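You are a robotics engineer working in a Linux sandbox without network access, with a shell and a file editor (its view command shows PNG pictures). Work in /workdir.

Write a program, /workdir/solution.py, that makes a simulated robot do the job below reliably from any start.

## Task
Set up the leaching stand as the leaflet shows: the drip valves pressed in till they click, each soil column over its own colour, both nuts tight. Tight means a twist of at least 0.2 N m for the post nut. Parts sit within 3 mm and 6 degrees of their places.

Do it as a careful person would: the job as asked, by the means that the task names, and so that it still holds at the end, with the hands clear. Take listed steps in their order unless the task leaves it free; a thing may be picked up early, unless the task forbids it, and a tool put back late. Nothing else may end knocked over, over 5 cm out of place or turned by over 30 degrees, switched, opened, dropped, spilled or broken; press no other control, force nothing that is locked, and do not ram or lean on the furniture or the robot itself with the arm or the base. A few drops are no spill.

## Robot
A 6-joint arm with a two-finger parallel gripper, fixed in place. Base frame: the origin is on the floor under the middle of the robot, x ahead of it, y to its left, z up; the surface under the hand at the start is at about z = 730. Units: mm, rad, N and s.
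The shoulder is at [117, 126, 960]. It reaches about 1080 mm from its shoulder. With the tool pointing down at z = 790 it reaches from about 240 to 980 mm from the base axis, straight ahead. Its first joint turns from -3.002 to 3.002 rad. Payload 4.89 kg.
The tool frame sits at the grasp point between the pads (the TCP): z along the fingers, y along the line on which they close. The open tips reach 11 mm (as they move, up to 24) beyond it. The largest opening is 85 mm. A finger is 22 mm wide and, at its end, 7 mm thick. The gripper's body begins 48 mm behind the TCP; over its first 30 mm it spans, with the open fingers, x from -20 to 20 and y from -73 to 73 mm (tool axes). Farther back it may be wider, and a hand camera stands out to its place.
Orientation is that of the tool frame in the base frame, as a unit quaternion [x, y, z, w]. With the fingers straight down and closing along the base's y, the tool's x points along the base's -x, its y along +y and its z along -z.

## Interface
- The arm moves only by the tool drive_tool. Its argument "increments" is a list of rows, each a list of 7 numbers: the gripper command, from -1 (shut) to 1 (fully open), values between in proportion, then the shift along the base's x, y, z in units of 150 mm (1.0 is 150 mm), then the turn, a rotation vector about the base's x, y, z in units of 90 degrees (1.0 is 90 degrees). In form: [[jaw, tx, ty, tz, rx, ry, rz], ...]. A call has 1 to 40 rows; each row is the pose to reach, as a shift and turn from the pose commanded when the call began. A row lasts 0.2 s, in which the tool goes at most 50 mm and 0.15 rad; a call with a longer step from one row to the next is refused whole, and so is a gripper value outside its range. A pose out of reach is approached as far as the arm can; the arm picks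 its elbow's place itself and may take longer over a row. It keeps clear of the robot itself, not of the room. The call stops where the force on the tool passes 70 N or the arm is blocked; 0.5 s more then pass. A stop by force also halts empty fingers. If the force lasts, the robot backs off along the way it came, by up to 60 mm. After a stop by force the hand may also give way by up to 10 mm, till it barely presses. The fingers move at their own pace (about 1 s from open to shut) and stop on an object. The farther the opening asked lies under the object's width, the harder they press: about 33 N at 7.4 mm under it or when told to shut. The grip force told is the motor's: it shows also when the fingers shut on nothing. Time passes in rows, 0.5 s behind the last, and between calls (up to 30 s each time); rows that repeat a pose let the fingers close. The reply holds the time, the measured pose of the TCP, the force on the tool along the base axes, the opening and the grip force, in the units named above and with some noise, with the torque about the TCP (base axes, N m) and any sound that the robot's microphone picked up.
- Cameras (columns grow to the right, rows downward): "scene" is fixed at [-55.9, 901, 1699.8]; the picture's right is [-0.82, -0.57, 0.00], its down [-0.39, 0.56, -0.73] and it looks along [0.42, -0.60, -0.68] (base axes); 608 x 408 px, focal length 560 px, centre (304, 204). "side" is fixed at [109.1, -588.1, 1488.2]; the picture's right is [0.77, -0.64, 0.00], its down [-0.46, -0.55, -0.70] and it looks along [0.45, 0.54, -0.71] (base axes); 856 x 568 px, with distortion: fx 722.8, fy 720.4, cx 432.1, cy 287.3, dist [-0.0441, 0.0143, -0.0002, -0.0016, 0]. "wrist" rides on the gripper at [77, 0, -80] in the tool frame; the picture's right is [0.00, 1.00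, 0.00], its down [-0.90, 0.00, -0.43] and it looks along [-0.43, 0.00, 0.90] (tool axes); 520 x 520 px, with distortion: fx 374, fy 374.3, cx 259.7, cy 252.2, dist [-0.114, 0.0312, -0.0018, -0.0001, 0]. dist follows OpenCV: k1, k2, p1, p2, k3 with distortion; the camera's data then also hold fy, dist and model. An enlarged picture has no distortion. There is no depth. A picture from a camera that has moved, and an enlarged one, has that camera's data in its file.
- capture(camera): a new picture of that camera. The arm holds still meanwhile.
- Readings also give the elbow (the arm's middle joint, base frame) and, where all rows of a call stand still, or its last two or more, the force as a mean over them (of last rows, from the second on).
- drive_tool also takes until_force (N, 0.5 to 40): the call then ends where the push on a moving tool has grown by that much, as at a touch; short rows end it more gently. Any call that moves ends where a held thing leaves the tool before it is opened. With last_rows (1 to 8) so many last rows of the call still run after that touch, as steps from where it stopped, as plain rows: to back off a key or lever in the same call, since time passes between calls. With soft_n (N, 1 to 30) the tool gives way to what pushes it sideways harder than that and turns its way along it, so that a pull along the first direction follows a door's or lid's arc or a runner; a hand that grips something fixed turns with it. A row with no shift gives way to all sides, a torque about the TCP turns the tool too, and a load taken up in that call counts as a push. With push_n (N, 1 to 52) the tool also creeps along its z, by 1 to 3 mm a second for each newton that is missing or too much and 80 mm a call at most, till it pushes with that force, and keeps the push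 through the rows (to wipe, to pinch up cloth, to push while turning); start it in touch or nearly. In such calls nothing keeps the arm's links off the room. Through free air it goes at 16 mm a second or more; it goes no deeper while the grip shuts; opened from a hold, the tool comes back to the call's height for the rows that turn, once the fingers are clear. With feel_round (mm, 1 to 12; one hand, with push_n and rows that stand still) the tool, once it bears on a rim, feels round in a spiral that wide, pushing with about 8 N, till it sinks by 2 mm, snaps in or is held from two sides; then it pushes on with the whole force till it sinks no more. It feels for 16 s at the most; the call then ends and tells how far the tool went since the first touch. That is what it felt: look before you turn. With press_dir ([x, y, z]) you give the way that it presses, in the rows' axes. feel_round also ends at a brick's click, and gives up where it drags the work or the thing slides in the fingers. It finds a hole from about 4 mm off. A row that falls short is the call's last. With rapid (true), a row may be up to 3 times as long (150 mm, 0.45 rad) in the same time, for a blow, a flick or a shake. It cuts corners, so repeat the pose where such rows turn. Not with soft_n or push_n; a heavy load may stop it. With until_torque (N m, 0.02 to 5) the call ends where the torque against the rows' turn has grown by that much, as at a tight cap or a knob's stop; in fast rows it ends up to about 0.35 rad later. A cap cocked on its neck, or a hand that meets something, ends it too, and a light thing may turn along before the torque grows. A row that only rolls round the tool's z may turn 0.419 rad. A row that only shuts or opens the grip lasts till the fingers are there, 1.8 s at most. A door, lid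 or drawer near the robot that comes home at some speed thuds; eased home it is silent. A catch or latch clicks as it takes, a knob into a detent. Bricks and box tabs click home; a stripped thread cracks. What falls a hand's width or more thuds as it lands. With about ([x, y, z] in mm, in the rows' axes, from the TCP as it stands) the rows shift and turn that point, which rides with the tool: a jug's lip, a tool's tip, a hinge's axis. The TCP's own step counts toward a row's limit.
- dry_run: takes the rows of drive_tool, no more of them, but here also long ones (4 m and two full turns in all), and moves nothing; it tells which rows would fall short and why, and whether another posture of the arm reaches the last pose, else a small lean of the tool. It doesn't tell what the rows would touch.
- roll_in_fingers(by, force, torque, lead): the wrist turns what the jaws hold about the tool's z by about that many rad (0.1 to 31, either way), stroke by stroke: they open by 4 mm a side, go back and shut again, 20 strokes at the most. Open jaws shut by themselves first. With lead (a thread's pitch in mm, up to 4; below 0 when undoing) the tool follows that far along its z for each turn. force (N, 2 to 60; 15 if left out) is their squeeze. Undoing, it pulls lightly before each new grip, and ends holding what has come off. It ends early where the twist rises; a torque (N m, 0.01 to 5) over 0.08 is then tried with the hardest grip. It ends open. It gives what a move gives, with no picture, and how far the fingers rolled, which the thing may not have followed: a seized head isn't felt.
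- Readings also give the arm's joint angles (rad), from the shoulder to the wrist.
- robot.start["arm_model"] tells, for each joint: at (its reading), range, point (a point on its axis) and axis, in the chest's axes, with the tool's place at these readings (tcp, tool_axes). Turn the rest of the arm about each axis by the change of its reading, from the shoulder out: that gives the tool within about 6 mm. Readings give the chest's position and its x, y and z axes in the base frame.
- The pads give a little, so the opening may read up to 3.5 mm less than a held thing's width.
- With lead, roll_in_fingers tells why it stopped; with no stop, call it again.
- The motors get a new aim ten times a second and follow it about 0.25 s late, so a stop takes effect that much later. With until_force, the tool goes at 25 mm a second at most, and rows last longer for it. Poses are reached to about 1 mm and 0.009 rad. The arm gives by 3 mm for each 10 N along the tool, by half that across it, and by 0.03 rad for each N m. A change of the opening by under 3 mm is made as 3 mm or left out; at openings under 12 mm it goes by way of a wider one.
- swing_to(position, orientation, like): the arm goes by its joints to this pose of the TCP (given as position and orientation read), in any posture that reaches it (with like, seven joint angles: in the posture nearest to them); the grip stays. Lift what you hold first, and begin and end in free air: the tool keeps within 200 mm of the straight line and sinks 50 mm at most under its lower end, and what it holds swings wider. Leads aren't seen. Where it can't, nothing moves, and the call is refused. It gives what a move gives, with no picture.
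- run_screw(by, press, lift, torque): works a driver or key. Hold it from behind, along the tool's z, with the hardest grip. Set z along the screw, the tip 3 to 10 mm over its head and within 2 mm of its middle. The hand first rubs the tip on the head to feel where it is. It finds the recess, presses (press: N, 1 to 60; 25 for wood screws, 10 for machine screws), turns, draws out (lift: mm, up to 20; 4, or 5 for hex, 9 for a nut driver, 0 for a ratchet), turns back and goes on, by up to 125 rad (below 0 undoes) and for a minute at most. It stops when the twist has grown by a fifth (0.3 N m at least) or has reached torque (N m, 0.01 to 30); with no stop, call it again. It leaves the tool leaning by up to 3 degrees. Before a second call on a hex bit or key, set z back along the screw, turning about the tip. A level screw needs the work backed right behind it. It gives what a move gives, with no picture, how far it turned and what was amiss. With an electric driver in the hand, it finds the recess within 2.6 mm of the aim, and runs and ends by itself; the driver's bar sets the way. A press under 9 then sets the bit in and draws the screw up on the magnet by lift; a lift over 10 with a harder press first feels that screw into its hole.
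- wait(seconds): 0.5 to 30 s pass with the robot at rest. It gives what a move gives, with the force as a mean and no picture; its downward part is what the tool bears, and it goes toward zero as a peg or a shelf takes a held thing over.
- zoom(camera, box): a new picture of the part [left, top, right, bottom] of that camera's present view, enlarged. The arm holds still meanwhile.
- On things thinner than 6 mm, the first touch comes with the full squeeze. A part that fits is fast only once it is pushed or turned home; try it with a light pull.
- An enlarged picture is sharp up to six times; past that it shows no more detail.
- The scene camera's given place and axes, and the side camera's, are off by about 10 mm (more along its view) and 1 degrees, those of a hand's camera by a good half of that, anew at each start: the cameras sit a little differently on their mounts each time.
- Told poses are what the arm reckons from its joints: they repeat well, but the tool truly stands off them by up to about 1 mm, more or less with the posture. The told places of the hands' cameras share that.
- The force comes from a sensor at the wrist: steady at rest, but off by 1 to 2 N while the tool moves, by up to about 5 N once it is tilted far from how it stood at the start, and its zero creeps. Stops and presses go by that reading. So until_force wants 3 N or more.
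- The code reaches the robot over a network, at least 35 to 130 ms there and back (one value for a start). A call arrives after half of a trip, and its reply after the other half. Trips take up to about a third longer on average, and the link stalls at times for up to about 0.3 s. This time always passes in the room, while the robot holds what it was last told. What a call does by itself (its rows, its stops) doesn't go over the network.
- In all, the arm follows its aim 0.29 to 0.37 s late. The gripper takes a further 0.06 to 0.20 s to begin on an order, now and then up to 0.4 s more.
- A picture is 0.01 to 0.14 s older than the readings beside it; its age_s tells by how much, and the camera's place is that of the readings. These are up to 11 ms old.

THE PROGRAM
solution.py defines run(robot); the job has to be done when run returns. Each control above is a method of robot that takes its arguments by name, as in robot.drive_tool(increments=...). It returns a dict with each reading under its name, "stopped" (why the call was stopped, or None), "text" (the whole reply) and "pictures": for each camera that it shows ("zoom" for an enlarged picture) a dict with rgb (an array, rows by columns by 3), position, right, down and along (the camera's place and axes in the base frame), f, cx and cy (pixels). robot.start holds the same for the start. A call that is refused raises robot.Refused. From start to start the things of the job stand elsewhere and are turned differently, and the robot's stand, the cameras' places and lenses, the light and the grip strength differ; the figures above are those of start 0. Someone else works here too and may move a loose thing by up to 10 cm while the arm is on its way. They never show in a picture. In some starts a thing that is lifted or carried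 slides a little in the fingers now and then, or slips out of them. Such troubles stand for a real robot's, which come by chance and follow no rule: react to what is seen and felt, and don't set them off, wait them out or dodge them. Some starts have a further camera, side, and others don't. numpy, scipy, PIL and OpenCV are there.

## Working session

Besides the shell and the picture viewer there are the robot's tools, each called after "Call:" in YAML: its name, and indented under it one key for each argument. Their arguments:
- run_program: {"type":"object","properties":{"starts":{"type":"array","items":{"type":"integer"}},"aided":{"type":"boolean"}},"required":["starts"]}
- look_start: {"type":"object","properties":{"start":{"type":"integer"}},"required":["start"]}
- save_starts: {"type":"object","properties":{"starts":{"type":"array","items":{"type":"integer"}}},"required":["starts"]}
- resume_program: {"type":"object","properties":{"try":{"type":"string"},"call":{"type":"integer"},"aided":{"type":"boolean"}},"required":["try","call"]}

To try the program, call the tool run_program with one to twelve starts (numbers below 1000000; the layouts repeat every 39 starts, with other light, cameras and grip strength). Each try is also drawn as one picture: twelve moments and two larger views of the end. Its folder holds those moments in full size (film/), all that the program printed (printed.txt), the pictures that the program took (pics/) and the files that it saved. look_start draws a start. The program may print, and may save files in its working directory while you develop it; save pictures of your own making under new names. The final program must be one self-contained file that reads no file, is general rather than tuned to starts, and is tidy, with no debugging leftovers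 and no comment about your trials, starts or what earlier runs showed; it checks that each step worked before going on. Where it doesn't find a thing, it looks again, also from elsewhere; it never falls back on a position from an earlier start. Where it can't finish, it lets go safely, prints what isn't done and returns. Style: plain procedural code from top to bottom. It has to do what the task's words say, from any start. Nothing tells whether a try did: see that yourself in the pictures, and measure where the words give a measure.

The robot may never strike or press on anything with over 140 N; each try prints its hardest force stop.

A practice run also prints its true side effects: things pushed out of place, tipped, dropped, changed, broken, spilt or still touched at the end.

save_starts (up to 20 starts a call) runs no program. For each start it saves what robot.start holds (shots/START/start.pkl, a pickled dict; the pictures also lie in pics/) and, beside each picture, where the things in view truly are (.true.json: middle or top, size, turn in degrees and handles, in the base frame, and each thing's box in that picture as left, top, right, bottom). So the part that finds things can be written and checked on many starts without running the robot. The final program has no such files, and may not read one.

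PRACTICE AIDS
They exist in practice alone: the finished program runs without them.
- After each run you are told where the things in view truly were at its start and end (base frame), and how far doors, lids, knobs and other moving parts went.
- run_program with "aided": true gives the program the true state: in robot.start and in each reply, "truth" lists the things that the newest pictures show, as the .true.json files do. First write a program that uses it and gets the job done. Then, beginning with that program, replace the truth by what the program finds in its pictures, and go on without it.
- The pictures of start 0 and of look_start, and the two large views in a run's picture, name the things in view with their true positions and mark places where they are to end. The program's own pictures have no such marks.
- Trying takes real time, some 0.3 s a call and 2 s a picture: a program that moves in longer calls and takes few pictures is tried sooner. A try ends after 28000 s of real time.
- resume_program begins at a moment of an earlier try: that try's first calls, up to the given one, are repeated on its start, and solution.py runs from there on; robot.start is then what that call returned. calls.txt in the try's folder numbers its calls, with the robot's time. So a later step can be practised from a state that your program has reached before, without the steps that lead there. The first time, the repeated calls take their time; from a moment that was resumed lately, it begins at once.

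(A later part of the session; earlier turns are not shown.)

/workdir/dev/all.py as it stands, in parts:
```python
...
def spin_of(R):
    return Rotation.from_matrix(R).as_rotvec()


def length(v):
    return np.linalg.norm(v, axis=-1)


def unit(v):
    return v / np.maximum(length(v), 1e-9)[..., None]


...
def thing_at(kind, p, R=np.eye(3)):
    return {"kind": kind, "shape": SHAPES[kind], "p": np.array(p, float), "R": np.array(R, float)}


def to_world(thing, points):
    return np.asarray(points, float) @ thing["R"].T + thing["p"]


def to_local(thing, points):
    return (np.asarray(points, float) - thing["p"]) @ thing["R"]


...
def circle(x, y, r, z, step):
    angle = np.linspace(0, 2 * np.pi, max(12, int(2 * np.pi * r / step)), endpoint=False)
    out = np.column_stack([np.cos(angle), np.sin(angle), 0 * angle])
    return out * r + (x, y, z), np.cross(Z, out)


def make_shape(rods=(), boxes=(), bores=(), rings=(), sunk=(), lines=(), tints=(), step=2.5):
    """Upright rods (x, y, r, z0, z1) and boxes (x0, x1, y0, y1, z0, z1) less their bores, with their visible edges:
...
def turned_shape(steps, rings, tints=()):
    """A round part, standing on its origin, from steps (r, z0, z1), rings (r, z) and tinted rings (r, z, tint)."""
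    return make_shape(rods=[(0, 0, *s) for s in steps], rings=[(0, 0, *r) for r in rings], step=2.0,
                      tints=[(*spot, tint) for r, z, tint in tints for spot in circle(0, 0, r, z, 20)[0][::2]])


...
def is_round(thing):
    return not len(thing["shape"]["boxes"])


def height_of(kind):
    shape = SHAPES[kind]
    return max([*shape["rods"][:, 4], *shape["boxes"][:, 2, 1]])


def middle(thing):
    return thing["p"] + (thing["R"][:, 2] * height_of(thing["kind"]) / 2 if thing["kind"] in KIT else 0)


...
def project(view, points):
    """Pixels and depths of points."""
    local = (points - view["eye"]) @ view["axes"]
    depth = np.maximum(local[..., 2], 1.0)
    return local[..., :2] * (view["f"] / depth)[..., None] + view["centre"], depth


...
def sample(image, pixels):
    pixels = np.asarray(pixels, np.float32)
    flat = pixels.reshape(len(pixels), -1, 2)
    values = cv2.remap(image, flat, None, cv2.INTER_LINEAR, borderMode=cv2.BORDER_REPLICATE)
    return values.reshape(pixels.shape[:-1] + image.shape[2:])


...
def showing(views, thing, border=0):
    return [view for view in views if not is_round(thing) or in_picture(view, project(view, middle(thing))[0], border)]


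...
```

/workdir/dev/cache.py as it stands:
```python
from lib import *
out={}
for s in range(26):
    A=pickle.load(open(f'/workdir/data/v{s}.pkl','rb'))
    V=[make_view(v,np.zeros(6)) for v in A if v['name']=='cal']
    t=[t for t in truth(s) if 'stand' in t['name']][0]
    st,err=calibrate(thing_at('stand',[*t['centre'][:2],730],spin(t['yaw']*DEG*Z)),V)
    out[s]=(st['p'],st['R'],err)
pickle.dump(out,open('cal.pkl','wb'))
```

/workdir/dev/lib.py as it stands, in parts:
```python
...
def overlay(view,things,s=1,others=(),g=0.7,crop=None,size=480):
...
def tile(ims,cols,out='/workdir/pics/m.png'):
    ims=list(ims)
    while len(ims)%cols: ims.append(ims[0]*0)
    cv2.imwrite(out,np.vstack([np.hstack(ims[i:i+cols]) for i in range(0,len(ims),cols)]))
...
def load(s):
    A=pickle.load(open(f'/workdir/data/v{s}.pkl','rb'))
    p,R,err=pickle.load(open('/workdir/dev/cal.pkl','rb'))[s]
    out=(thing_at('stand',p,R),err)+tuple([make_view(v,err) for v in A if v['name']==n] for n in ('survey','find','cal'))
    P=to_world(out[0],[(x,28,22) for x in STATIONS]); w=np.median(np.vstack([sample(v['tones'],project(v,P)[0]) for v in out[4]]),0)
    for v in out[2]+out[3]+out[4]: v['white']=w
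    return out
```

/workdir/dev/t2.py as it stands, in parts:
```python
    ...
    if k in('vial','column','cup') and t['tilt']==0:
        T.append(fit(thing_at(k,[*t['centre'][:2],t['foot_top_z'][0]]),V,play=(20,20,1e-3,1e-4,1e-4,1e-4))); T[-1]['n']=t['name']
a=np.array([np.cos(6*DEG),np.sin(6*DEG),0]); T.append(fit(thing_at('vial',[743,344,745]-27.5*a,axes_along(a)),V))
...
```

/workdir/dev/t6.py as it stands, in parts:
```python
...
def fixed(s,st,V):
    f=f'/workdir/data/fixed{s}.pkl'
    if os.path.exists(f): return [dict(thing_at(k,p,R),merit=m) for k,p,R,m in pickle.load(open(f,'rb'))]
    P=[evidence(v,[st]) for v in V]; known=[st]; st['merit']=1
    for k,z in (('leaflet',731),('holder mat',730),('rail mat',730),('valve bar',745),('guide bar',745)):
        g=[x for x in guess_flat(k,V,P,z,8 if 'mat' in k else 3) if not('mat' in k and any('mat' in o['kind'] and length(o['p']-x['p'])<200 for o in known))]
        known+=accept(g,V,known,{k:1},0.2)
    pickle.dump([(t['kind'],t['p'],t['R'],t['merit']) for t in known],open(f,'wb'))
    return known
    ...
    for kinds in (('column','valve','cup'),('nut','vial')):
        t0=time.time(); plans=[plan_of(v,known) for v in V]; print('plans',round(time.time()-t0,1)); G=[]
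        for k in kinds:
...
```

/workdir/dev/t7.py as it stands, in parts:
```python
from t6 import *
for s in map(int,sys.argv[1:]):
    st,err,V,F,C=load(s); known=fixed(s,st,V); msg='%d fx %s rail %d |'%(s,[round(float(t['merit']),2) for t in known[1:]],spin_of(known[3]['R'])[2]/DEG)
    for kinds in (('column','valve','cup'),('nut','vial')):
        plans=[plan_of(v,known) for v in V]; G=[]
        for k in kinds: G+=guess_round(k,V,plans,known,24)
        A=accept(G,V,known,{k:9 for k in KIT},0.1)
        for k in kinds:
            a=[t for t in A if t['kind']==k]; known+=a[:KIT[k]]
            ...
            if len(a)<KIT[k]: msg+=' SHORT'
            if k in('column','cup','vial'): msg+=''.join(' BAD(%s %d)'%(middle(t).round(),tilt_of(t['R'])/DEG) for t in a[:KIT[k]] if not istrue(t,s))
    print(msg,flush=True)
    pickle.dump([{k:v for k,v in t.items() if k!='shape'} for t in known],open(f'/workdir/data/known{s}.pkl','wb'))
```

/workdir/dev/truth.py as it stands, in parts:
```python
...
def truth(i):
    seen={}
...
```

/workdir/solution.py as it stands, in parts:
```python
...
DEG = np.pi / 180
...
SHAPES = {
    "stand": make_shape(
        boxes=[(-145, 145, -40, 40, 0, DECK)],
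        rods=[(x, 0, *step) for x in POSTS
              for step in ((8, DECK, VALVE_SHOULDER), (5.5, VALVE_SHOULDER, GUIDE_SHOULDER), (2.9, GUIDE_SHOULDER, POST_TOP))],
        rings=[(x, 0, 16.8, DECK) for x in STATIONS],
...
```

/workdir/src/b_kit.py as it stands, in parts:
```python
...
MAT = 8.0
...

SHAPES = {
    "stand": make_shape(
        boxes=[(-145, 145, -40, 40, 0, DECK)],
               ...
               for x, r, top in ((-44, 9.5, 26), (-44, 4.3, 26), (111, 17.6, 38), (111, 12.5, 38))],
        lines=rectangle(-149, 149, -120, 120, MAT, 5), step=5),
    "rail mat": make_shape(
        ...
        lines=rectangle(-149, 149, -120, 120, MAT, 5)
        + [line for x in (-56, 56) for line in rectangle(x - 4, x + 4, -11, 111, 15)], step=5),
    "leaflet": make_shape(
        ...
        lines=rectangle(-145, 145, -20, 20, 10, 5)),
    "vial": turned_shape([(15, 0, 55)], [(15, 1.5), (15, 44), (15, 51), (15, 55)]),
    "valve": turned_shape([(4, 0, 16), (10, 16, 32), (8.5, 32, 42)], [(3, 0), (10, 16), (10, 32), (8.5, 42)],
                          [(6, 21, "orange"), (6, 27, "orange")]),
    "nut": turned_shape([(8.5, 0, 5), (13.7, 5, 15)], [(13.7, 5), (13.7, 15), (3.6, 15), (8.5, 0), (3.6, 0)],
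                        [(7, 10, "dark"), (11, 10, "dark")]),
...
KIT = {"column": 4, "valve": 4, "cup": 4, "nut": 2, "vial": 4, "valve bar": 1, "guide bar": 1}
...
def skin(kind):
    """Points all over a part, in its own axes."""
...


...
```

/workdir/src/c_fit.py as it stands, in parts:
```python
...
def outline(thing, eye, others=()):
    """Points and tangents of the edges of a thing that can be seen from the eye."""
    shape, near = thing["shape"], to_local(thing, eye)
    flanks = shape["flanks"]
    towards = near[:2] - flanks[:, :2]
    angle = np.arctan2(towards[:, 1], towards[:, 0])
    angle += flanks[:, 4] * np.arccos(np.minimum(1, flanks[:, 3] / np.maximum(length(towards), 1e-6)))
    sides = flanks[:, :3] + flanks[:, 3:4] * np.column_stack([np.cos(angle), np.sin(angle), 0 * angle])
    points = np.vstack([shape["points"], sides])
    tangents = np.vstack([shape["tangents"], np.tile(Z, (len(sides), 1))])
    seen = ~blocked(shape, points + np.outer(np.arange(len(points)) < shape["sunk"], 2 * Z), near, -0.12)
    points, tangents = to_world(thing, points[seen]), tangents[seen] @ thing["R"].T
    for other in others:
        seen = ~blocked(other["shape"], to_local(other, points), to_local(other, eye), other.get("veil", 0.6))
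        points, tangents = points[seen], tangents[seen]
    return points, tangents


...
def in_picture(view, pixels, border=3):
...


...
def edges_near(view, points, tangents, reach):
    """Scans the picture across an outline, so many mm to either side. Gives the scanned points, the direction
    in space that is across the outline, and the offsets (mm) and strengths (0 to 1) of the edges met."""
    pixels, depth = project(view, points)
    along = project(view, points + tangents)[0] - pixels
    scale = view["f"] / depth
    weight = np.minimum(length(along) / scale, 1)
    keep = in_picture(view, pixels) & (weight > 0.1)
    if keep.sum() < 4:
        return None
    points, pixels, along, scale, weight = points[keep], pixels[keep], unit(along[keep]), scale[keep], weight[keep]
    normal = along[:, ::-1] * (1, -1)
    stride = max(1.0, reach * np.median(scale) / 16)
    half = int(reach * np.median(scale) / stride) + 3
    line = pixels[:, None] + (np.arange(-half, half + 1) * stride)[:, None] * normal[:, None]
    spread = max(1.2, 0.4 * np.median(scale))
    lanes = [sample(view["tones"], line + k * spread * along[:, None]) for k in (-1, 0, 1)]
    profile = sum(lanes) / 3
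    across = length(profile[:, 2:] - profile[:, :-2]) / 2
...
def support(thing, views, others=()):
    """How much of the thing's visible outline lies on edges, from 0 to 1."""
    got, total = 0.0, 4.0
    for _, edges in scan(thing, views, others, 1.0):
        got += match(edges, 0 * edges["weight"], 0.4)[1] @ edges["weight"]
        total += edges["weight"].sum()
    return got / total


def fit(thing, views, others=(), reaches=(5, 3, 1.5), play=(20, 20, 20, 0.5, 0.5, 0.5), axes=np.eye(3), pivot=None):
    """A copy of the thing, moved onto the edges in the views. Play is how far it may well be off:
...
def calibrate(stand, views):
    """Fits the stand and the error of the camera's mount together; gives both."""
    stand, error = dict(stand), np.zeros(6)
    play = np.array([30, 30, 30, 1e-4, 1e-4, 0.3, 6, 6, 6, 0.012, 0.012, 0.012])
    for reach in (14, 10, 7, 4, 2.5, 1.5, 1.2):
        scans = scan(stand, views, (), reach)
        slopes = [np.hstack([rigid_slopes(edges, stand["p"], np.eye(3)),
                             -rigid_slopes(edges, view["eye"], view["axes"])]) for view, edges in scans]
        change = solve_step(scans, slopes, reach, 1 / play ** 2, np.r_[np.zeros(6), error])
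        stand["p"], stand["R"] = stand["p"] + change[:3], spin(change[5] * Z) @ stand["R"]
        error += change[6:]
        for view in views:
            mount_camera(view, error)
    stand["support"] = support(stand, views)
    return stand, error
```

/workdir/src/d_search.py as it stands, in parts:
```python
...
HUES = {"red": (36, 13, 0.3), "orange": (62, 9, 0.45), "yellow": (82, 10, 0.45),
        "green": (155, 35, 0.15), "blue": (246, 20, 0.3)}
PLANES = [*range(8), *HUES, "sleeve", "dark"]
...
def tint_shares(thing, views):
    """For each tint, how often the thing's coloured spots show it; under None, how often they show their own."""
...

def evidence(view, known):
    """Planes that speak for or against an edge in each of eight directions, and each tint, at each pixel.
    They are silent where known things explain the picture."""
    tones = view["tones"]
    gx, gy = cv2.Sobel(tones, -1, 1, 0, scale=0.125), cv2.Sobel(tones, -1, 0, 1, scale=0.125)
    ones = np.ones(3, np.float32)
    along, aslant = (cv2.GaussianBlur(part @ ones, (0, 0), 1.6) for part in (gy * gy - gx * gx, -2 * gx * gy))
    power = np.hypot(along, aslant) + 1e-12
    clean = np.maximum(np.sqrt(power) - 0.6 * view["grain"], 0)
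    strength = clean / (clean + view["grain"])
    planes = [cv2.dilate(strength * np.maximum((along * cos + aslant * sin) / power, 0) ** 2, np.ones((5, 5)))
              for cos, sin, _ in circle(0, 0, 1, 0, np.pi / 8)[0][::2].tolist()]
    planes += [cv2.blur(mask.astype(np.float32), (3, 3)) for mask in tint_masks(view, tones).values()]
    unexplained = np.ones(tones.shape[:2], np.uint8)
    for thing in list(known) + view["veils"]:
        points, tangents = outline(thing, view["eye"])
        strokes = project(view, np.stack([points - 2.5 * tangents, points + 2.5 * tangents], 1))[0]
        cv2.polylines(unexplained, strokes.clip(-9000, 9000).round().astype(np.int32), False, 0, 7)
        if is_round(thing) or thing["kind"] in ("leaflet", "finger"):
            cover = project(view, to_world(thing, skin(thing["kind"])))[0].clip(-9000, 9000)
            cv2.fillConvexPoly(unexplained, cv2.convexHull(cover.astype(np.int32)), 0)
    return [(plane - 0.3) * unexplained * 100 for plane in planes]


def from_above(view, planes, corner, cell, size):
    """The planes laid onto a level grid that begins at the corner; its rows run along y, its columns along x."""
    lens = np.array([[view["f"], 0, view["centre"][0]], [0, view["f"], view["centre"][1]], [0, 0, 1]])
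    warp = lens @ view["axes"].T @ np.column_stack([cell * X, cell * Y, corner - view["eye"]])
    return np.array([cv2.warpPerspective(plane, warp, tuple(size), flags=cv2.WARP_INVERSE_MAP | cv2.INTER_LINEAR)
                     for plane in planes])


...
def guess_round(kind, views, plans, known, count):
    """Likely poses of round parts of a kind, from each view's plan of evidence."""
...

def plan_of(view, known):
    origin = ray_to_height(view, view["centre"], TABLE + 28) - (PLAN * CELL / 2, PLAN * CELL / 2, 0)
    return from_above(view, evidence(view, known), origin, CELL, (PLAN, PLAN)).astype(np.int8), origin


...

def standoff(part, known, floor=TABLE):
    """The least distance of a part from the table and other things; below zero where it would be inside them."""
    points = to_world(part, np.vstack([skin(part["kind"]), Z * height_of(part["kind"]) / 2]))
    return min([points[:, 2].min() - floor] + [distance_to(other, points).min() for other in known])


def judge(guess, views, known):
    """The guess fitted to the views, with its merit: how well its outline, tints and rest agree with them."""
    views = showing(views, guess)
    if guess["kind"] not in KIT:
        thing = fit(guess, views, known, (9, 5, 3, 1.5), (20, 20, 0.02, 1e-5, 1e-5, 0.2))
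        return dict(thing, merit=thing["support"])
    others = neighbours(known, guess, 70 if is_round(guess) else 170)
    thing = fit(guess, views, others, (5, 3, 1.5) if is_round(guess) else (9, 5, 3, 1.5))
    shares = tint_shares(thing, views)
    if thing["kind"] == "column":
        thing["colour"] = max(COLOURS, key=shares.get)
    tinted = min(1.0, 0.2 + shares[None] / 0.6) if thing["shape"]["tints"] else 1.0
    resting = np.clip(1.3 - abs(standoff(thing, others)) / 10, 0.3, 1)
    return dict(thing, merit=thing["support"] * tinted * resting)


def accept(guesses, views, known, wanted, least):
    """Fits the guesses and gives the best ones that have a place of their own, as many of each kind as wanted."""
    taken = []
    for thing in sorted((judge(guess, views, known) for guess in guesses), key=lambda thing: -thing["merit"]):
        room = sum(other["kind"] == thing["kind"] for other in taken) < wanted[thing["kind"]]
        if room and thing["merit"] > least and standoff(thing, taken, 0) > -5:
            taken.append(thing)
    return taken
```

View /workdir/pics/m.png

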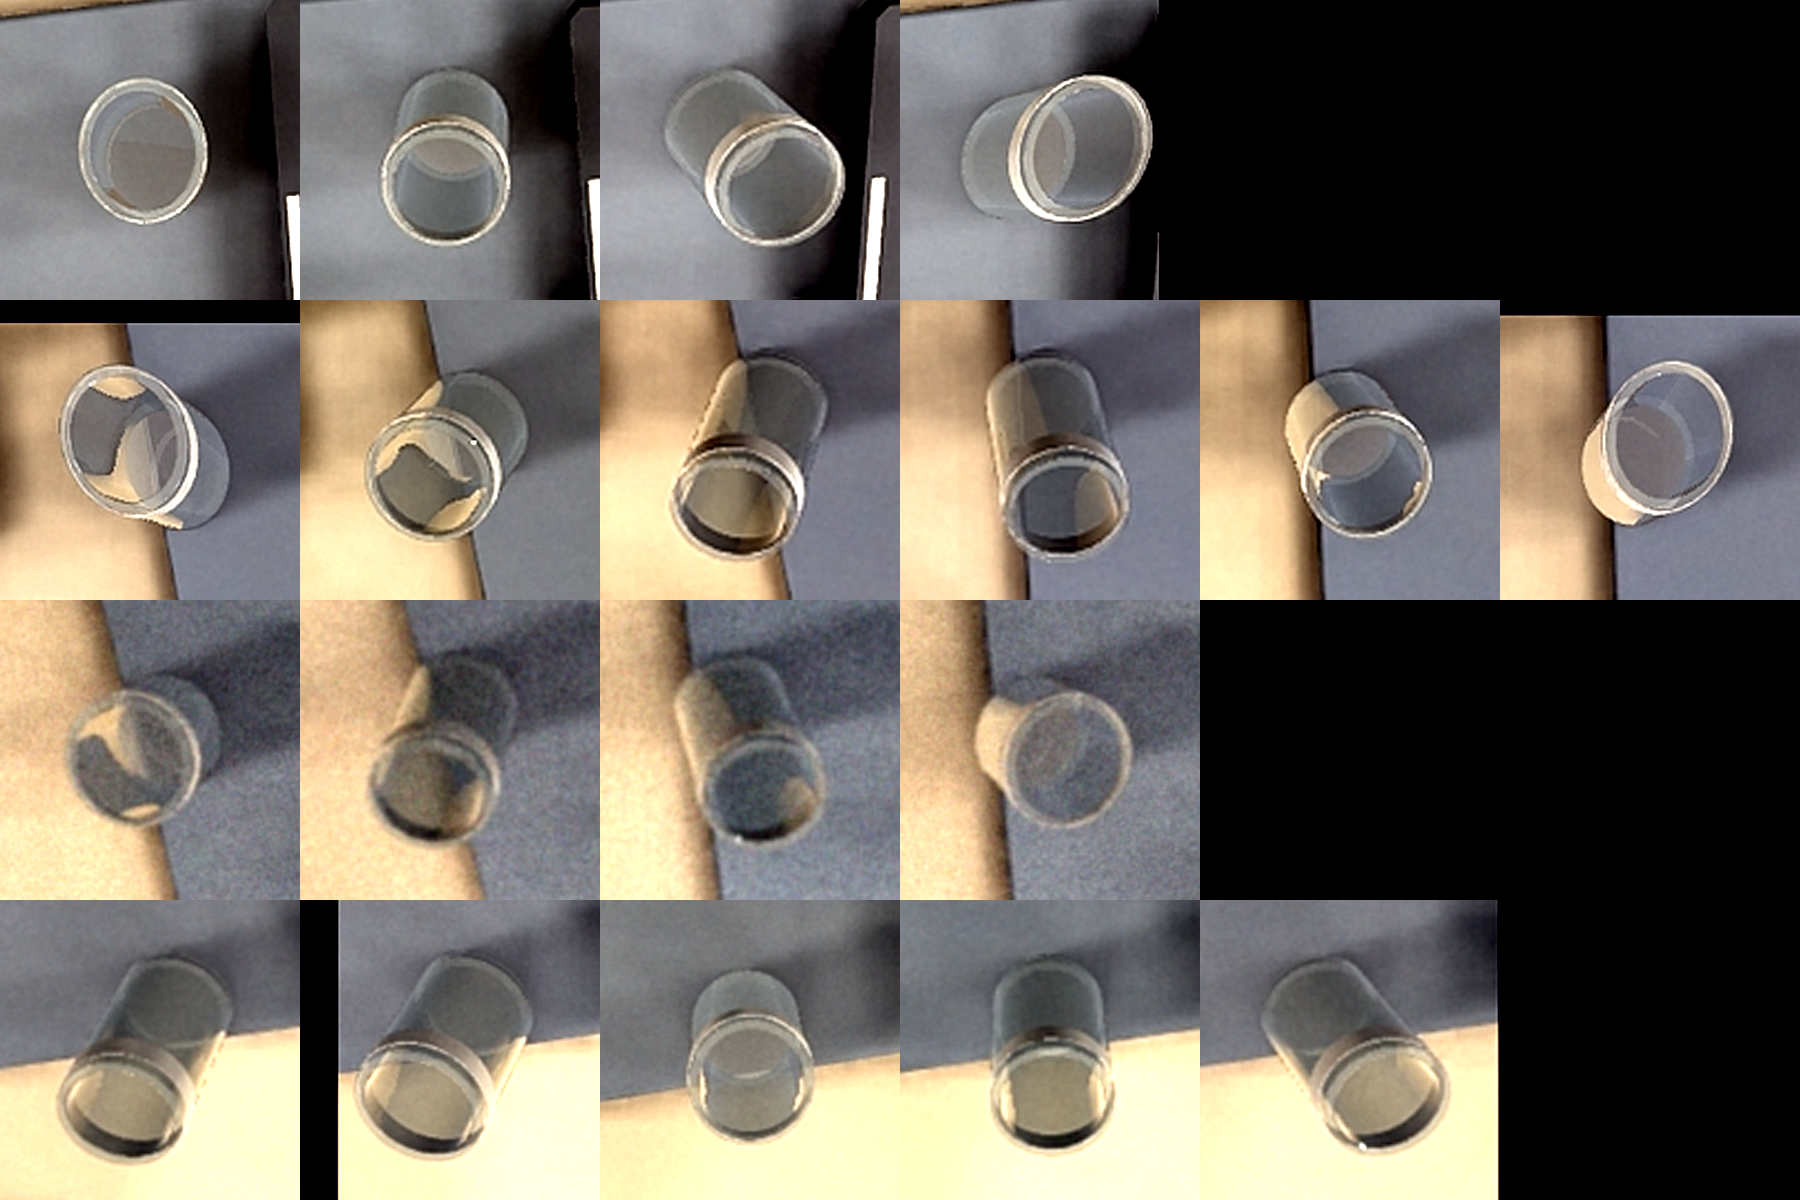

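```bash
cd /workdir/dev; cat > t9.py <<'EOF'
from t6 import *
import collections
M=collections.defaultdict(lambda:0); N=collections.defaultdict(lambda:1e-9)
for s in (1,2,3,4,10,14,15,16,18,20,21,25):
    st,err,V,F,C=load(s)
    K=[dict(t,shape=SHAPES[t['kind']]) for t in pickle.load(open(f'/workdir/data/known{s}.pkl','rb'))]
    K=[t for t in K if is_round(t) and t['merit']>0.5 and (t['kind']!='vial' or abs(t['R'][2,2])<.2)]+[fit(thing_at('vial',[*t['centre'][:2],t['foot_top_z'][0]]),V,reaches=(2,1.5),play=(2,2,1e-3,1e-4,1e-4,1e-4)) for t in truth(s) if 'vial' in t['name'] and t['tilt']==0]
    for t in K:
        up=t['R'][2,2]>0.98
        if not up and abs(t['R'][2,2])>.2: continue
        r,z=np.meshgrid(np.arange(0,21,.2),np.arange(height_of(t['kind'])+4,-4,-.2)[:470]); 
        for v in showing(V,t,40):
            e=to_local(t,v['eye']); a0=np.arctan2(e[1],e[0])
            gx,gy=cv2.Sobel(v['tones'],-1,1,0,scale=.125),cv2.Sobel(v['tones'],-1,0,1,scale=.125)
            for a in np.arange(-84,276,12)*DEG:
                far=a>np.pi/2
                if far and not up: continue
                d=t['R']@[np.cos(a+a0),np.sin(a+a0),0]; P=t['p']+r[...,None]*d+z[...,None]*t['R'][:,2]
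                u=project(v,P)[0]; tg=unit(project(v,t['p']+np.cross(t['R'][:,2],d))[0]-project(v,t['p'])[0])
                g=length(sample(gx,u)*tg[1]-sample(gy,u)*tg[0]); g=g/(g+6*v['grain'])
                key=(t['kind'],'up' if up else 'ly','far' if far else 'near'); M[key]+=g; N[key]+=1
ims=[]
for k in sorted(M):
    m=M[k]/N[k]; im=cv2.applyColorMap(((m-m.min())/np.ptp(m)*255).astype(np.uint8),cv2.COLORMAP_INFERNO); im=cv2.resize(im,None,fx=1.6,fy=1.6); im=cv2.copyMakeBorder(im,0,770-im.shape[0],0,2,0)
    H=height_of(k[0])+4
    for z in range(0,int(H),5):
        cv2.putText(im,str(z),(0,int((H-z)*8)+4),0,.35,(255,255,255))
        for r in (5,10,15): cv2.circle(im,(r*8,int((H-z)*8)),1,(0,255,0),-1)
    cv2.putText(im,' '.join(k),(0,760),0,.5,(255,255,255)); ims.append(im)
tile(ims,len(ims))
EOF
time python t9.py
```

```text
real	1m36.787s
user	1m27.361s
sys	0m0.329s
```

View /workdir/pics/m.png

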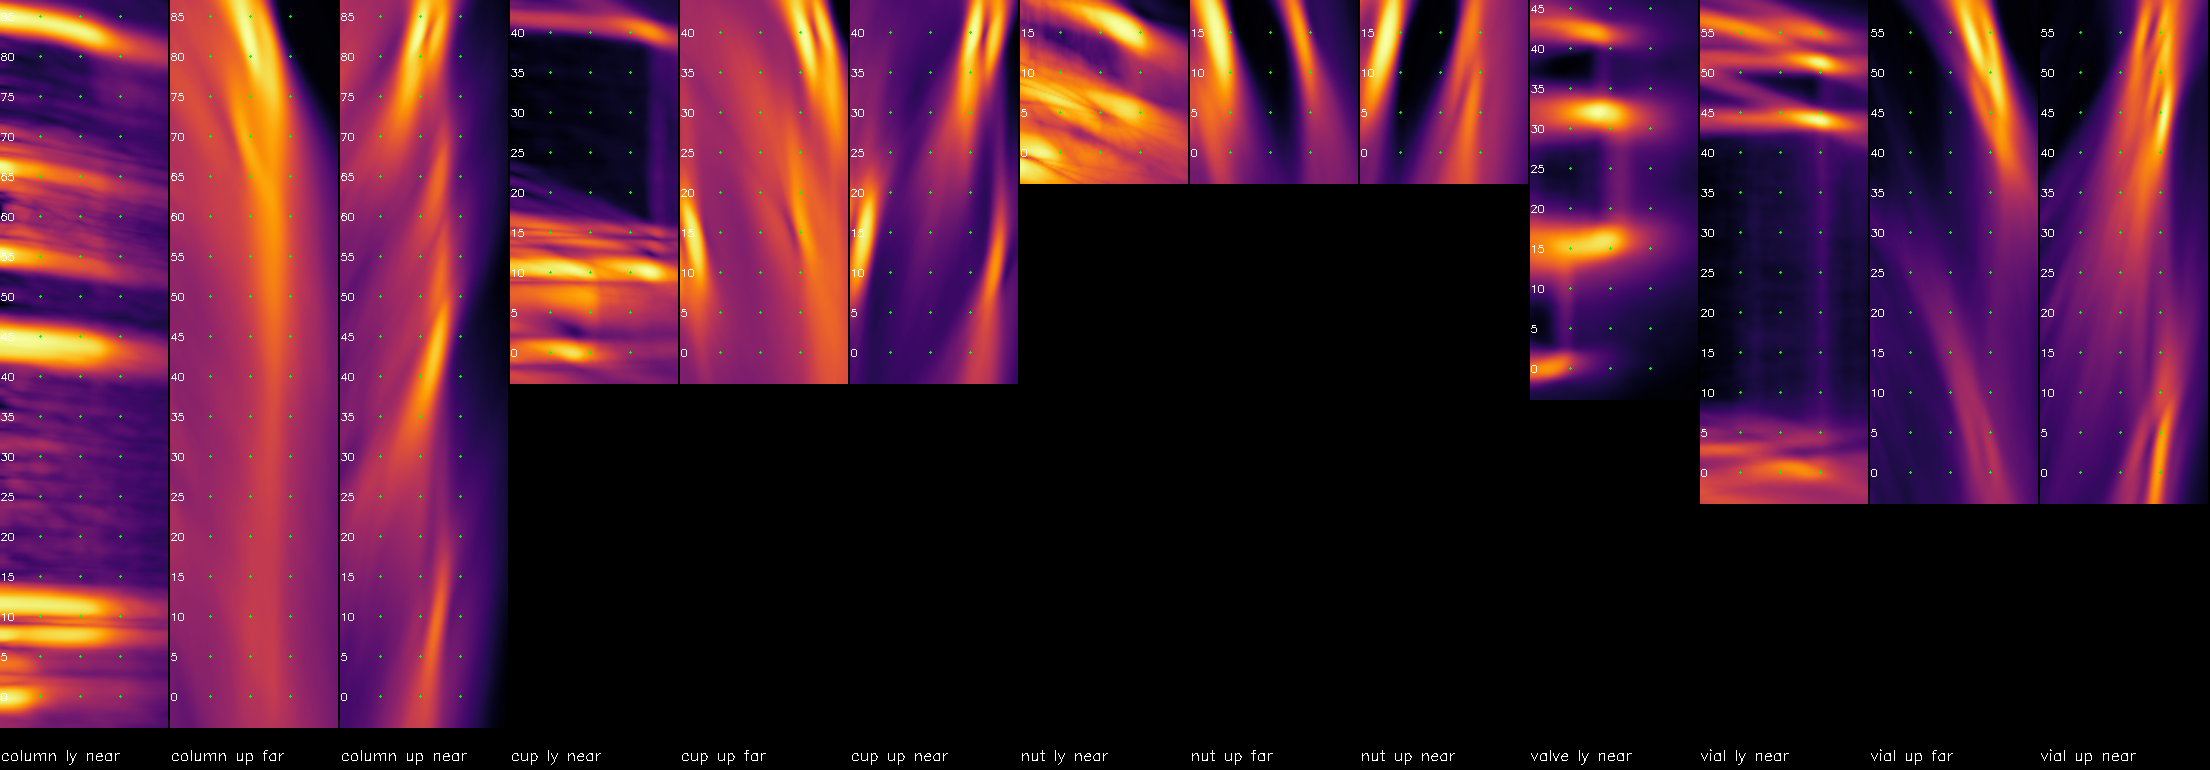

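```bash
cd /workdir; python - <<'EOF'
s=open('src/b_kit.py').read()
s=s.replace('''    "vial": turned_shape([(15, 0, 55)], [(15, 1.5), (15, 44), (15, 51), (15, 55)]),''','''    "vial": make_shape(rods=[(0, 0, 15, 0, 55)], sunk=[(0, 0, 15.1, 51)], step=2.0,
                       rings=[(0, 0, 14.9, 1.2), (0, 0, 15.2, 44), (0, 0, 13, 55), (0, 0, 15, 55)]),''')
s=s.replace("(3.6, 15), (8.5, 0), (3.6, 0)]","(3.3, 15), (8.5, 0), (3.3, 0)]")
open('src/b_kit.py','w').write(s)
s=open('src/c_fit.py').read()
s=s.replace('''< shape["sunk"], 2 * Z)''','''< shape["sunk"], 4 * Z)''')
s=s.replace('''    keep = in_picture(view, pixels) & (weight > 0.1)
''','''    keep = in_picture(view, pixels) & (weight > 0.1)
    if "unexplained" in view and keep.any():
        keep &= sample(view["unexplained"], pixels) > 0
''')
s=s.replace('''    """How much of the thing's visible outline lies on edges, from 0 to 1."""
    got, total = 0.0, 4.0
''','''    """How much of the thing's outline lies on edges, from 0 to 1. What is hidden counts a little against it."""
    got = 0.0
    total = 4 + 0.2 * sum(in_picture(view, project(view, outline(thing, view["eye"])[0])[0]).sum() for view in views)
''').replace('''        total += edges["weight"].sum()''','''        total += 0.8 * edges["weight"].sum()''')
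s=s.replace("play = np.array([30, 30, 30, 1e-4","play = np.array([30, 30, 0.01, 1e-4")
open('src/c_fit.py','w').write(s)
s=open('src/d_search.py').read()
a=s.index('    unexplained = np.ones'); b=s.index('def from_above')
s=s[:a]+'''    return [(plane - 0.3) * view["unexplained"] * 100 for plane in planes]


'''+s[b:]
s=s.replace('''def evidence(view, known):''','''def explain(view, known):
    """A copy of the view with a mask of the pixels that the known things don't account for."""
    mask = np.ones(view["rgb"].shape[:2], np.uint8)
    for thing in list(known) + view["veils"]:
        points, tangents = outline(thing, view["eye"])
        strokes = project(view, np.stack([points - 2.5 * tangents, points + 2.5 * tangents], 1))[0]
        cv2.polylines(mask, strokes.clip(-9000, 9000).round().astype(np.int32), False, 0, 4)
        if is_round(thing) or thing["kind"] in ("leaflet", "finger"):
            cover = project(view, to_world(thing, skin(thing["kind"])))[0].clip(-9000, 9000)
            cv2.fillConvexPoly(mask, cv2.convexHull(cover.astype(np.int32)), 0)
    return dict(view, unexplained=mask)


def evidence(view):''')
s=s.replace('''    strength = clean / (clean + view["grain"])
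''','''    strength = view["unexplained"] * clean / (clean + view["grain"])
''')
s=s.replace("def plan_of(view, known):","def plan_of(view):").replace("evidence(view, known), origin","evidence(view), origin")
s=s.replace('''    resting = np.clip(1.3 - abs(standoff(thing, others)) / 10, 0.3, 1)
    return dict(thing, merit=thing["support"] * tinted * resting)''','''    resting = np.clip(1.3 - abs(standoff(thing, others)) / 6, 0.3, 1)
    likely = 0.75 if thing["R"][2, 2] < -0.8 else 1.0
    return dict(thing, merit=thing["support"] * tinted * resting * likely)''')
open('src/d_search.py','w').write(s)
for f in ('dev/t6.py','dev/t7.py'):
    s=open(f).read()
    s=s.replace("evidence(v,[st])","evidence(explain(v,[st]))").replace("plans=[plan_of(v,known) for v in V]","V=[explain(v,known) for v in V]; plans=[plan_of(v) for v in V]")
    open(f,'w').write(s)
EOF
rm data/fixed*; cd dev; export OMP_NUM_THREADS=1 OPENBLAS_NUM_THREADS=1; python cache.py;  (python t7.py $(seq 0 12) > /tmp/a.txt &  python t7.py $(seq 13 25) > /tmp/b.txt; wait); cat /tmp/a.txt /tmp/b.txt | sed 's/0\././g'
```

```text
0 fx [.51, .53, .48, .21, .22] rail 93 | col .47/.00 val .49/.15 cup .52/.19 nut .55/.22 via .25/.24 BAD([617. 444. 749.] 93) BAD([455. 44. 748.] 97) BAD([465. 316. 759.] 178)
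1 fx [.59, .61, .61, .25, .24] rail -92 | col .56/.20 val .63/.31 cup .67/.52 nut .68/.31 via .18/.17 BAD([611. 349. 747.] 89) BAD([501. 352. 744.] 96) BAD([ 39. -289.  763.] 178)
2 fx [.56, .57, .36, .85, .85] rail 2 | col .56/.00 val .59/.25 cup .65/.37 nut .68/.63 via .41/.17
3 fx [.58, .61, .53, .24, .2] rail 173 | col .54/.00 val .57/.16 cup .63/.22 nut .72/.67 via .24/.23 BAD([555. 35. 744.] 91) BAD([664. 362. 747.] 91) BAD([716. 367. 751.] 95)
4 fx [.55, .57, .36, .73, .66] rail 4 | col .54/.17 val .23/.22 cup .61/.26 nut .60/.22 via .43/.17
5 fx [.54, .63, .41, .84, .86] rail -5 | col .59/.00 val .55/.19 cup .64/.29 nut .70/.67 via .52/.20
6 fx [.61, .58, .4, .81, .84] rail -4 | col .52/.32 val .55/.14 cup .19/.15 BAD([605. 241. 763.] 6) nut .68/.63 via .18/.17 BAD([ 518. -171.  763.] 171)
7 fx [.56, .59, .58, .23, .24] rail 86 | col .50/.00 val .59/.12 cup .61/.11 nut .60/.40 via .21/.19 BAD([577. 529. 744.] 88) BAD([466. 414. 758.] 177) BAD([629. 527. 746.] 97)
8 fx [.56, .49, .37, .67, .66] rail -1 | col .30/.16 BAD([ 952. -299.  74.] 87) val .42/.00 cup .52/.21 nut .55/.28 via .48/.12
9 fx [.47, .5, .49, .23, .24] rail 93 | col .42/.23 val .47/.20 cup .56/.29 nut .59/.37 via .25/.16 BAD([628. 426. 747.] 85) BAD([732. 423. 746.] 87) BAD([78. 422. 745.] 88)
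10 fx [.57, .58, .64, .25, .23] rail -94 | col .55/.00 val .58/.18 cup .65/.24 nut .67/.29 via .22/.20 BAD([444. 269. 759.] 178) BAD([ 389. -384.  758.] 177) BAD([576. 352. 747.] 93) BAD([628. 341. 746.] 96)
11 fx [.56, .47, .37, .68, .64] rail 9 | col .41/.00 val .49/.18 cup .40/.22 nut .61/.60 via .37/.20
12 fx [.56, .54, .4, .72, .74] rail 0 | col .42/.21 val .54/.24 cup .61/.30 nut .60/.60 via .50/.20
13 fx [.61, .63, .51, .25, .24] rail 82 | col .48/.11 val .58/.20 cup .57/.15 nut .43/.27 via .26/.24 BAD([514. 236. 759.] 178) BAD([508. 358. 748.] 93) BAD([617. 353. 745.] 90) BAD([ 456. -351.  768.] 176)
14 fx [.56, .61, .31, .76, .68] rail 0 | col .52/.10 val .56/.17 cup .58/.34 nut .62/.49 via .44/.20
15 fx [.58, .56, .39, .85, .83] rail 8 | col .51/.10 val .56/.18 cup .66/.46 nut .67/.22 via .47/.21
16 fx [.56, .61, .67, .25, .25] rail 176 | col .54/.00 val .57/.18 cup .63/.23 nut .69/.47 via .26/.24 BAD([658. 496. 747.] 93) BAD([522. 344. 759.] 178)
17 fx [.59, .56, .62, .23, .23] rail 90 | col .46/.00 val .52/.21 cup .58/.16 nut .64/.63 via .22/.21 BAD([54. 28. 758.] 178) BAD([67. 373. 747.] 99) BAD([618. 372. 747.] 85)
18 fx [.61, .65, .42, .81, .83] rail 5 | col .61/.00 val .58/.33 cup .69/.22 nut .69/.40 via .20/.18 BAD([ 505. -276.  765.] 177)
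19 fx [.54, .53, .57, .23, .24] rail -85 | col .49/.14 val .55/.25 cup .57/.24 nut .63/.47 via .25/.25 BAD([672. 464. 747.] 94) BAD([725. 462. 748.] 93)
20 fx [.55, .58, .6, .24, .24] rail 93 | col .57/.00 val .50/.31 cup .63/.30 nut .68/.62 via .18/.17 BAD([576. 457. 745.] 89) BAD([628. 458. 745.] 95) BAD([ 622. -328.  756.] 175)
21 fx [.61, .66, .42, .85, .87] rail 1 | col .59/.00 SHORT val .53/.18 cup .67/.32 nut .77/.26 via .52/.19
22 fx [.62, .58, .57, .23, .25] rail -93 | col .33/.10 val .49/.26 cup .53/.35 nut .43/.35 via .31/.20 BAD([674. 358. 747.] 90) BAD([726. 356. 753.] 99) BAD([674. 193. 758.] 178) BAD([617. 362. 748.] 102)
23 fx [.52, .56, .45, .23, .21] rail 94 | col .45/.11 val .27/.20 cup .34/.18 BAD([ 502. -301.  754.] 1) nut .63/.57 via .19/.16 BAD([618. 335. 759.] 177) BAD([571. 498. 744.] 93) BAD([519. 497. 741.] 89)
24 fx [.47, .46, .48, .24] rail 90 | col .41/.11 BAD([ 665. -412.  745.] 83) val .34/.00 cup .47/.34 nut .48/.48 via .28/.21 BAD([637. 41. 747.] 97) BAD([473. 413. 751.] 95) BAD([528. 412. 752.] 90) BAD([585. 41. 753.] 103)
25 fx [.58, .55, .38, .74, .77] rail 0 | col .52/.30 val .49/.34 cup .60/.25 nut .70/.67 via .49/.15
```

```bash
cd /workdir; python - <<'EOF'
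s=open('src/d_search.py').read()
s=s.replace('''        return dict(thing, merit=thing["support"])''','''        return dict(thing, merit=thing["support"] * coverage(thing, views))''')
s=s.replace('''* resting * likely)''','''* resting * likely * coverage(thing, views))''')
s=s.replace('''def standoff(''','''def coverage(thing, views):
    """The share of the thing that is in some picture."""
    points = to_world(thing, thing["shape"]["points"])
    return np.mean(sum(in_picture(view, project(view, points)[0]).astype(int) for view in views) > 0)


def standoff(''')
s=s.replace('''        if room and thing["merit"] > least and standoff(thing, taken, 0) > -5:''','''        apart = all(length(middle(thing) - middle(other)) > 13 for other in taken) and standoff(thing, taken, 0) > -5
        if room and apart and thing["merit"] > least:''')
open('src/d_search.py','w').write(s)
EOF
rm data/fixed*; cd dev; sed -i "s/msg='%d fx %s rail %d |'%(s,\[round(float(t\['merit'\]),2) for t in known\[1:\]\]/msg='%d fx %.2f %d |'%(s,min(t['merit'] for t in known[1:])/; s/middle(t).round()/middle(t).astype(int)/" t7.py; cat > par.sh <<'EOF'
export OMP_NUM_THREADS=1 OPENBLAS_NUM_THREADS=1; (python $1 $(seq 0 12) > /tmp/a.txt 2>&1 &  python $1 $(seq 13 25) > /tmp/b.txt 2>&1; wait); cat /tmp/a.txt /tmp/b.txt | sed 's/\([ \/]\)0\./\1./g'
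EOF
bash par.sh t7.py
```

```text
0 fx .27 1 | col .47/.00 val .49/.00 cup .52/.23 nut .55/.18 via .38/.16
1 fx .24 87 | col .56/.20 val .63/.15 cup .67/.52 nut .68/.29 via .18/.17 BAD([610 349 746] 89) BAD([501 351 744] 96) BAD([ 389 -288  763] 178)
2 fx .36 2 | col .56/.00 val .59/.25 cup .65/.37 nut .68/.18 via .41/.16
3 fx .38 6 | col .54/.00 val .57/.13 cup .63/.13 nut .67/.25 via .49/.23
4 fx .36 4 | col .54/.17 val .17/.00 cup .61/.26 nut .60/.22 via .43/.20
5 fx .41 -5 | col .59/.00 val .55/.00 cup .64/.29 nut .70/.20 via .52/.20
6 fx .32 -4 | col .52/.32 val .55/.14 cup .19/.15 BAD([605 241 762] 6) nut .63/.18 via .18/.17 BAD([ 517 -170  763] 171)
7 fx .36 -4 | col .50/.00 val .59/.00 cup .61/.24 nut .60/.21 via .40/.16
8 fx .27 -1 | col .22/.16 BAD([ 951 -299  740] 87) val .42/.00 cup .52/.21 nut .55/.17 via .48/.12
9 fx .33 -1 | col .42/.23 val .47/.20 cup .56/.12 nut .59/.19 via .27/.16
10 fx .36 -8 | col .55/.00 val .58/.00 cup .65/.27 nut .67/.21 via .48/.26
11 fx .28 9 | col .41/.00 val .49/.00 cup .40/.22 nut .60/.20 via .37/.20
12 fx .39 0 | col .42/.21 val .54/.24 cup .61/.30 nut .60/.17 via .50/.20
13 fx .37 -2 | col .48/.11 val .58/.20 cup .57/.31 nut .66/.16 via .38/.26
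14 fx .31 0 | col .52/.10 val .56/.00 cup .58/.34 nut .62/.17 via .44/.20
15 fx .39 8 | col .51/.10 val .56/.18 cup .66/.46 nut .67/.22 via .47/.21
16 fx .39 10 | col .54/.00 val .57/.00 cup .63/.23 nut .69/.20 via .40/.22
17 fx .30 1 | col .46/.00 val .52/.00 cup .58/.16 nut .63/.17 via .15/.14 BAD([ 697 -317  772] 171)
18 fx .42 5 | col .61/.00 val .58/.33 cup .69/.22 nut .69/.21 via .20/.18 BAD([ 505 -275  765] 177)
19 fx .23 94 | col .49/.14 val .55/.25 cup .57/.24 nut .63/.26 via .25/.25 BAD([671 463 747] 94) BAD([725 461 748] 93)
20 fx .24 93 | col .57/.00 val .50/.25 cup .63/.28 nut .62/.31 via .18/.17 BAD([576 457 745] 89) BAD([628 458 745] 95) BAD([ 621 -328  756] 175)
21 fx .42 1 | col .59/.00 SHORT val .53/.16 cup .67/.32 nut .77/.22 via .52/.19
22 fx .23 87 | col .33/.10 val .49/.26 cup .53/.35 nut .43/.28 via .31/.20 BAD([673 358 747] 90) BAD([725 355 753] 99) BAD([674 192 758] 178) BAD([617 361 748] 102)
23 fx .34 -3 | col .45/.11 val .27/.20 cup .34/.18 BAD([ 501 -301  754] 1) nut .57/.22 via .16/.12 BAD([ 668 -156  767] 2)
24 fx .33 -1 | col .41/.11 BAD([ 664 -411  744] 83) val .34/.00 cup .47/.26 nut .48/.23 via .39/.15
25 fx .29 0 | col .52/.30 val .49/.21 cup .60/.25 nut .67/.18 via .49/.15
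```

```bash
cd /workdir; python - <<'EOF'
s=open('src/d_search.py').read()
s=s.replace('''"blue": (246, 20, 0.3)}''','''"blue": (246, 20, 0.3), "slate": (235, 45, 0.04)}''')
open('src/d_search.py','w').write(s)
s=open('src/b_kit.py').read()
s=s.replace('''
SHAPES = {''','''MAT_TINTS = [(x, y, MAT, "slate") for x in range(-140, 141, 20) for y in (-110, -70, -30)]

SHAPES = {''')
s=s.replace("MAT, 5), step=5)","MAT, 5), tints=MAT_TINTS, step=5)").replace("111, 15)], step=5)","111, 15)], tints=MAT_TINTS, step=5)")
open('src/b_kit.py','w').write(s)
EOF
rm data/fixed*; cd dev; cat > t10.py <<'EOF'
from t6 import *
ims=[]
for s in map(int,sys.argv[1:]):
    st,err,V,F,C=load(s); known=fixed(s,st,V); print(s,[round(float(t['merit']),2) for t in known[1:]],int(spin_of(known[3]['R'])[2]/DEG))
    for kinds in (('column','valve','cup'),('nut','vial')):
        V=[explain(v,known) for v in V]; plans=[plan_of(v) for v in V]; G=[]
        for k in kinds: G+=guess_round(k,V,plans,known,24)
        A=accept(G,V,known,KIT,0.1)
        for x in truth(s):
            k=x['name'].split()[-1]
            if k in kinds and not any(t['kind']==k and length(middle(t)-x['centre'])<4 for t in A):
                print('  miss',k,x['centre'],x['tilt'],[(int(g['score']),(middle(g)-x['centre']).astype(int),g['R'][:,2].round(1),round(float(judge(g,V,known)['merit']),2)) for g in G if g['kind']==k and length(middle(g)-x['centre'])<25])
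                t=thing_at('nut',x['centre']); W=sorted(V,key=lambda v:length(project(v,t['p'])[0]-260))
                ims+=[overlay(v,known+A,crop=(t['p'],55),size=240) for v in W[:2]]
        for t in A:
            if t['kind'] in('valve','nut') and t['merit']<0.3:
                print('  weak',t['kind'],t['support'],tint_shares(t,V)[None],standoff(t,known)); W=sorted(V,key=lambda v:length(project(v,t['p'])[0]-260)); ims+=[overlay(v,known+A,crop=(t['p'],55),size=240) for v in W[:2]]
        known+=A
tile(ims,8)
EOF
python t10.py 1 4 6 8 17 18 21 23 24
```

```text
1 [0.43, 0.61, 0.38, 0.83, 0.8] 0
  miss vial [423.0, 186.0, 765.0] 0 [(2536, array([2, 0, 0]), array([-0., -0., -1.]), 0.21)]
4 [0.38, 0.57, 0.36, 0.73, 0.66] 4
  weak valve 0.46279974172706334 0.08333333159722227 -0.33349392885939544
6 [0.32, 0.58, 0.4, 0.81, 0.84] -4
  miss cup [789.0, -184.0, 748.0] 90 []
  miss vial [606.0, 243.0, 765.0] 0 []
8 [0.27, 0.49, 0.37, 0.67, 0.66] -1
  miss column [854.0, -357.0, 772.0] 0 []
17 [0.3, 0.56, 0.35, 0.76, 0.76] 1
  miss vial [411.0, 228.0, 744.0] 91 [(2206, array([1, 0, 1]), array([-1.,  0.,  0.]), 0.1)]
18 [0.43, 0.65, 0.42, 0.81, 0.83] 5
  miss vial [494.0, 127.0, 744.0] 90 []
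21 [0.43, 0.66, 0.42, 0.85, 0.87] 1
  miss column [968.0, -185.0, 772.0] 0 []
23 [0.38, 0.56, 0.34, 0.75, 0.7] -3
  miss valve [454.0, -109.0, 748.0] 90 [(2281, array([-5,  0,  0]), array([ 0.1, -1. ,  0. ]), 0.2), (1937, array([-5,  0,  3]), array([0., 0., 1.]), 0.07), (1663, array([-7, -1, -8]), array([1., 0., 0.]), 0.15)]
  miss cup [501.0, -300.0, 758.0] 0 [(3617, array([ 1,  0, -8]), array([0., 0., 1.]), 0.34), (2951, array([ 0, -2,  0]), array([-0., -0., -1.]), 0.18)]
  weak valve 0.2687027290812196 0.5789473623268699 -1.8542380474407985
  miss vial [457.0, 297.0, 744.0] 90 []
24 [0.33, 0.46, 0.35, 0.58, 0.58] -1
  miss column [668.0, -412.0, 742.0] 90 [(4916, array([-2,  0,  0]), array([ 0.1, -1. ,  0. ]), 0.45), (2597, array([  0, -11,   0]), array([-0.1,  1. ,  0. ]), 0.11)]
```

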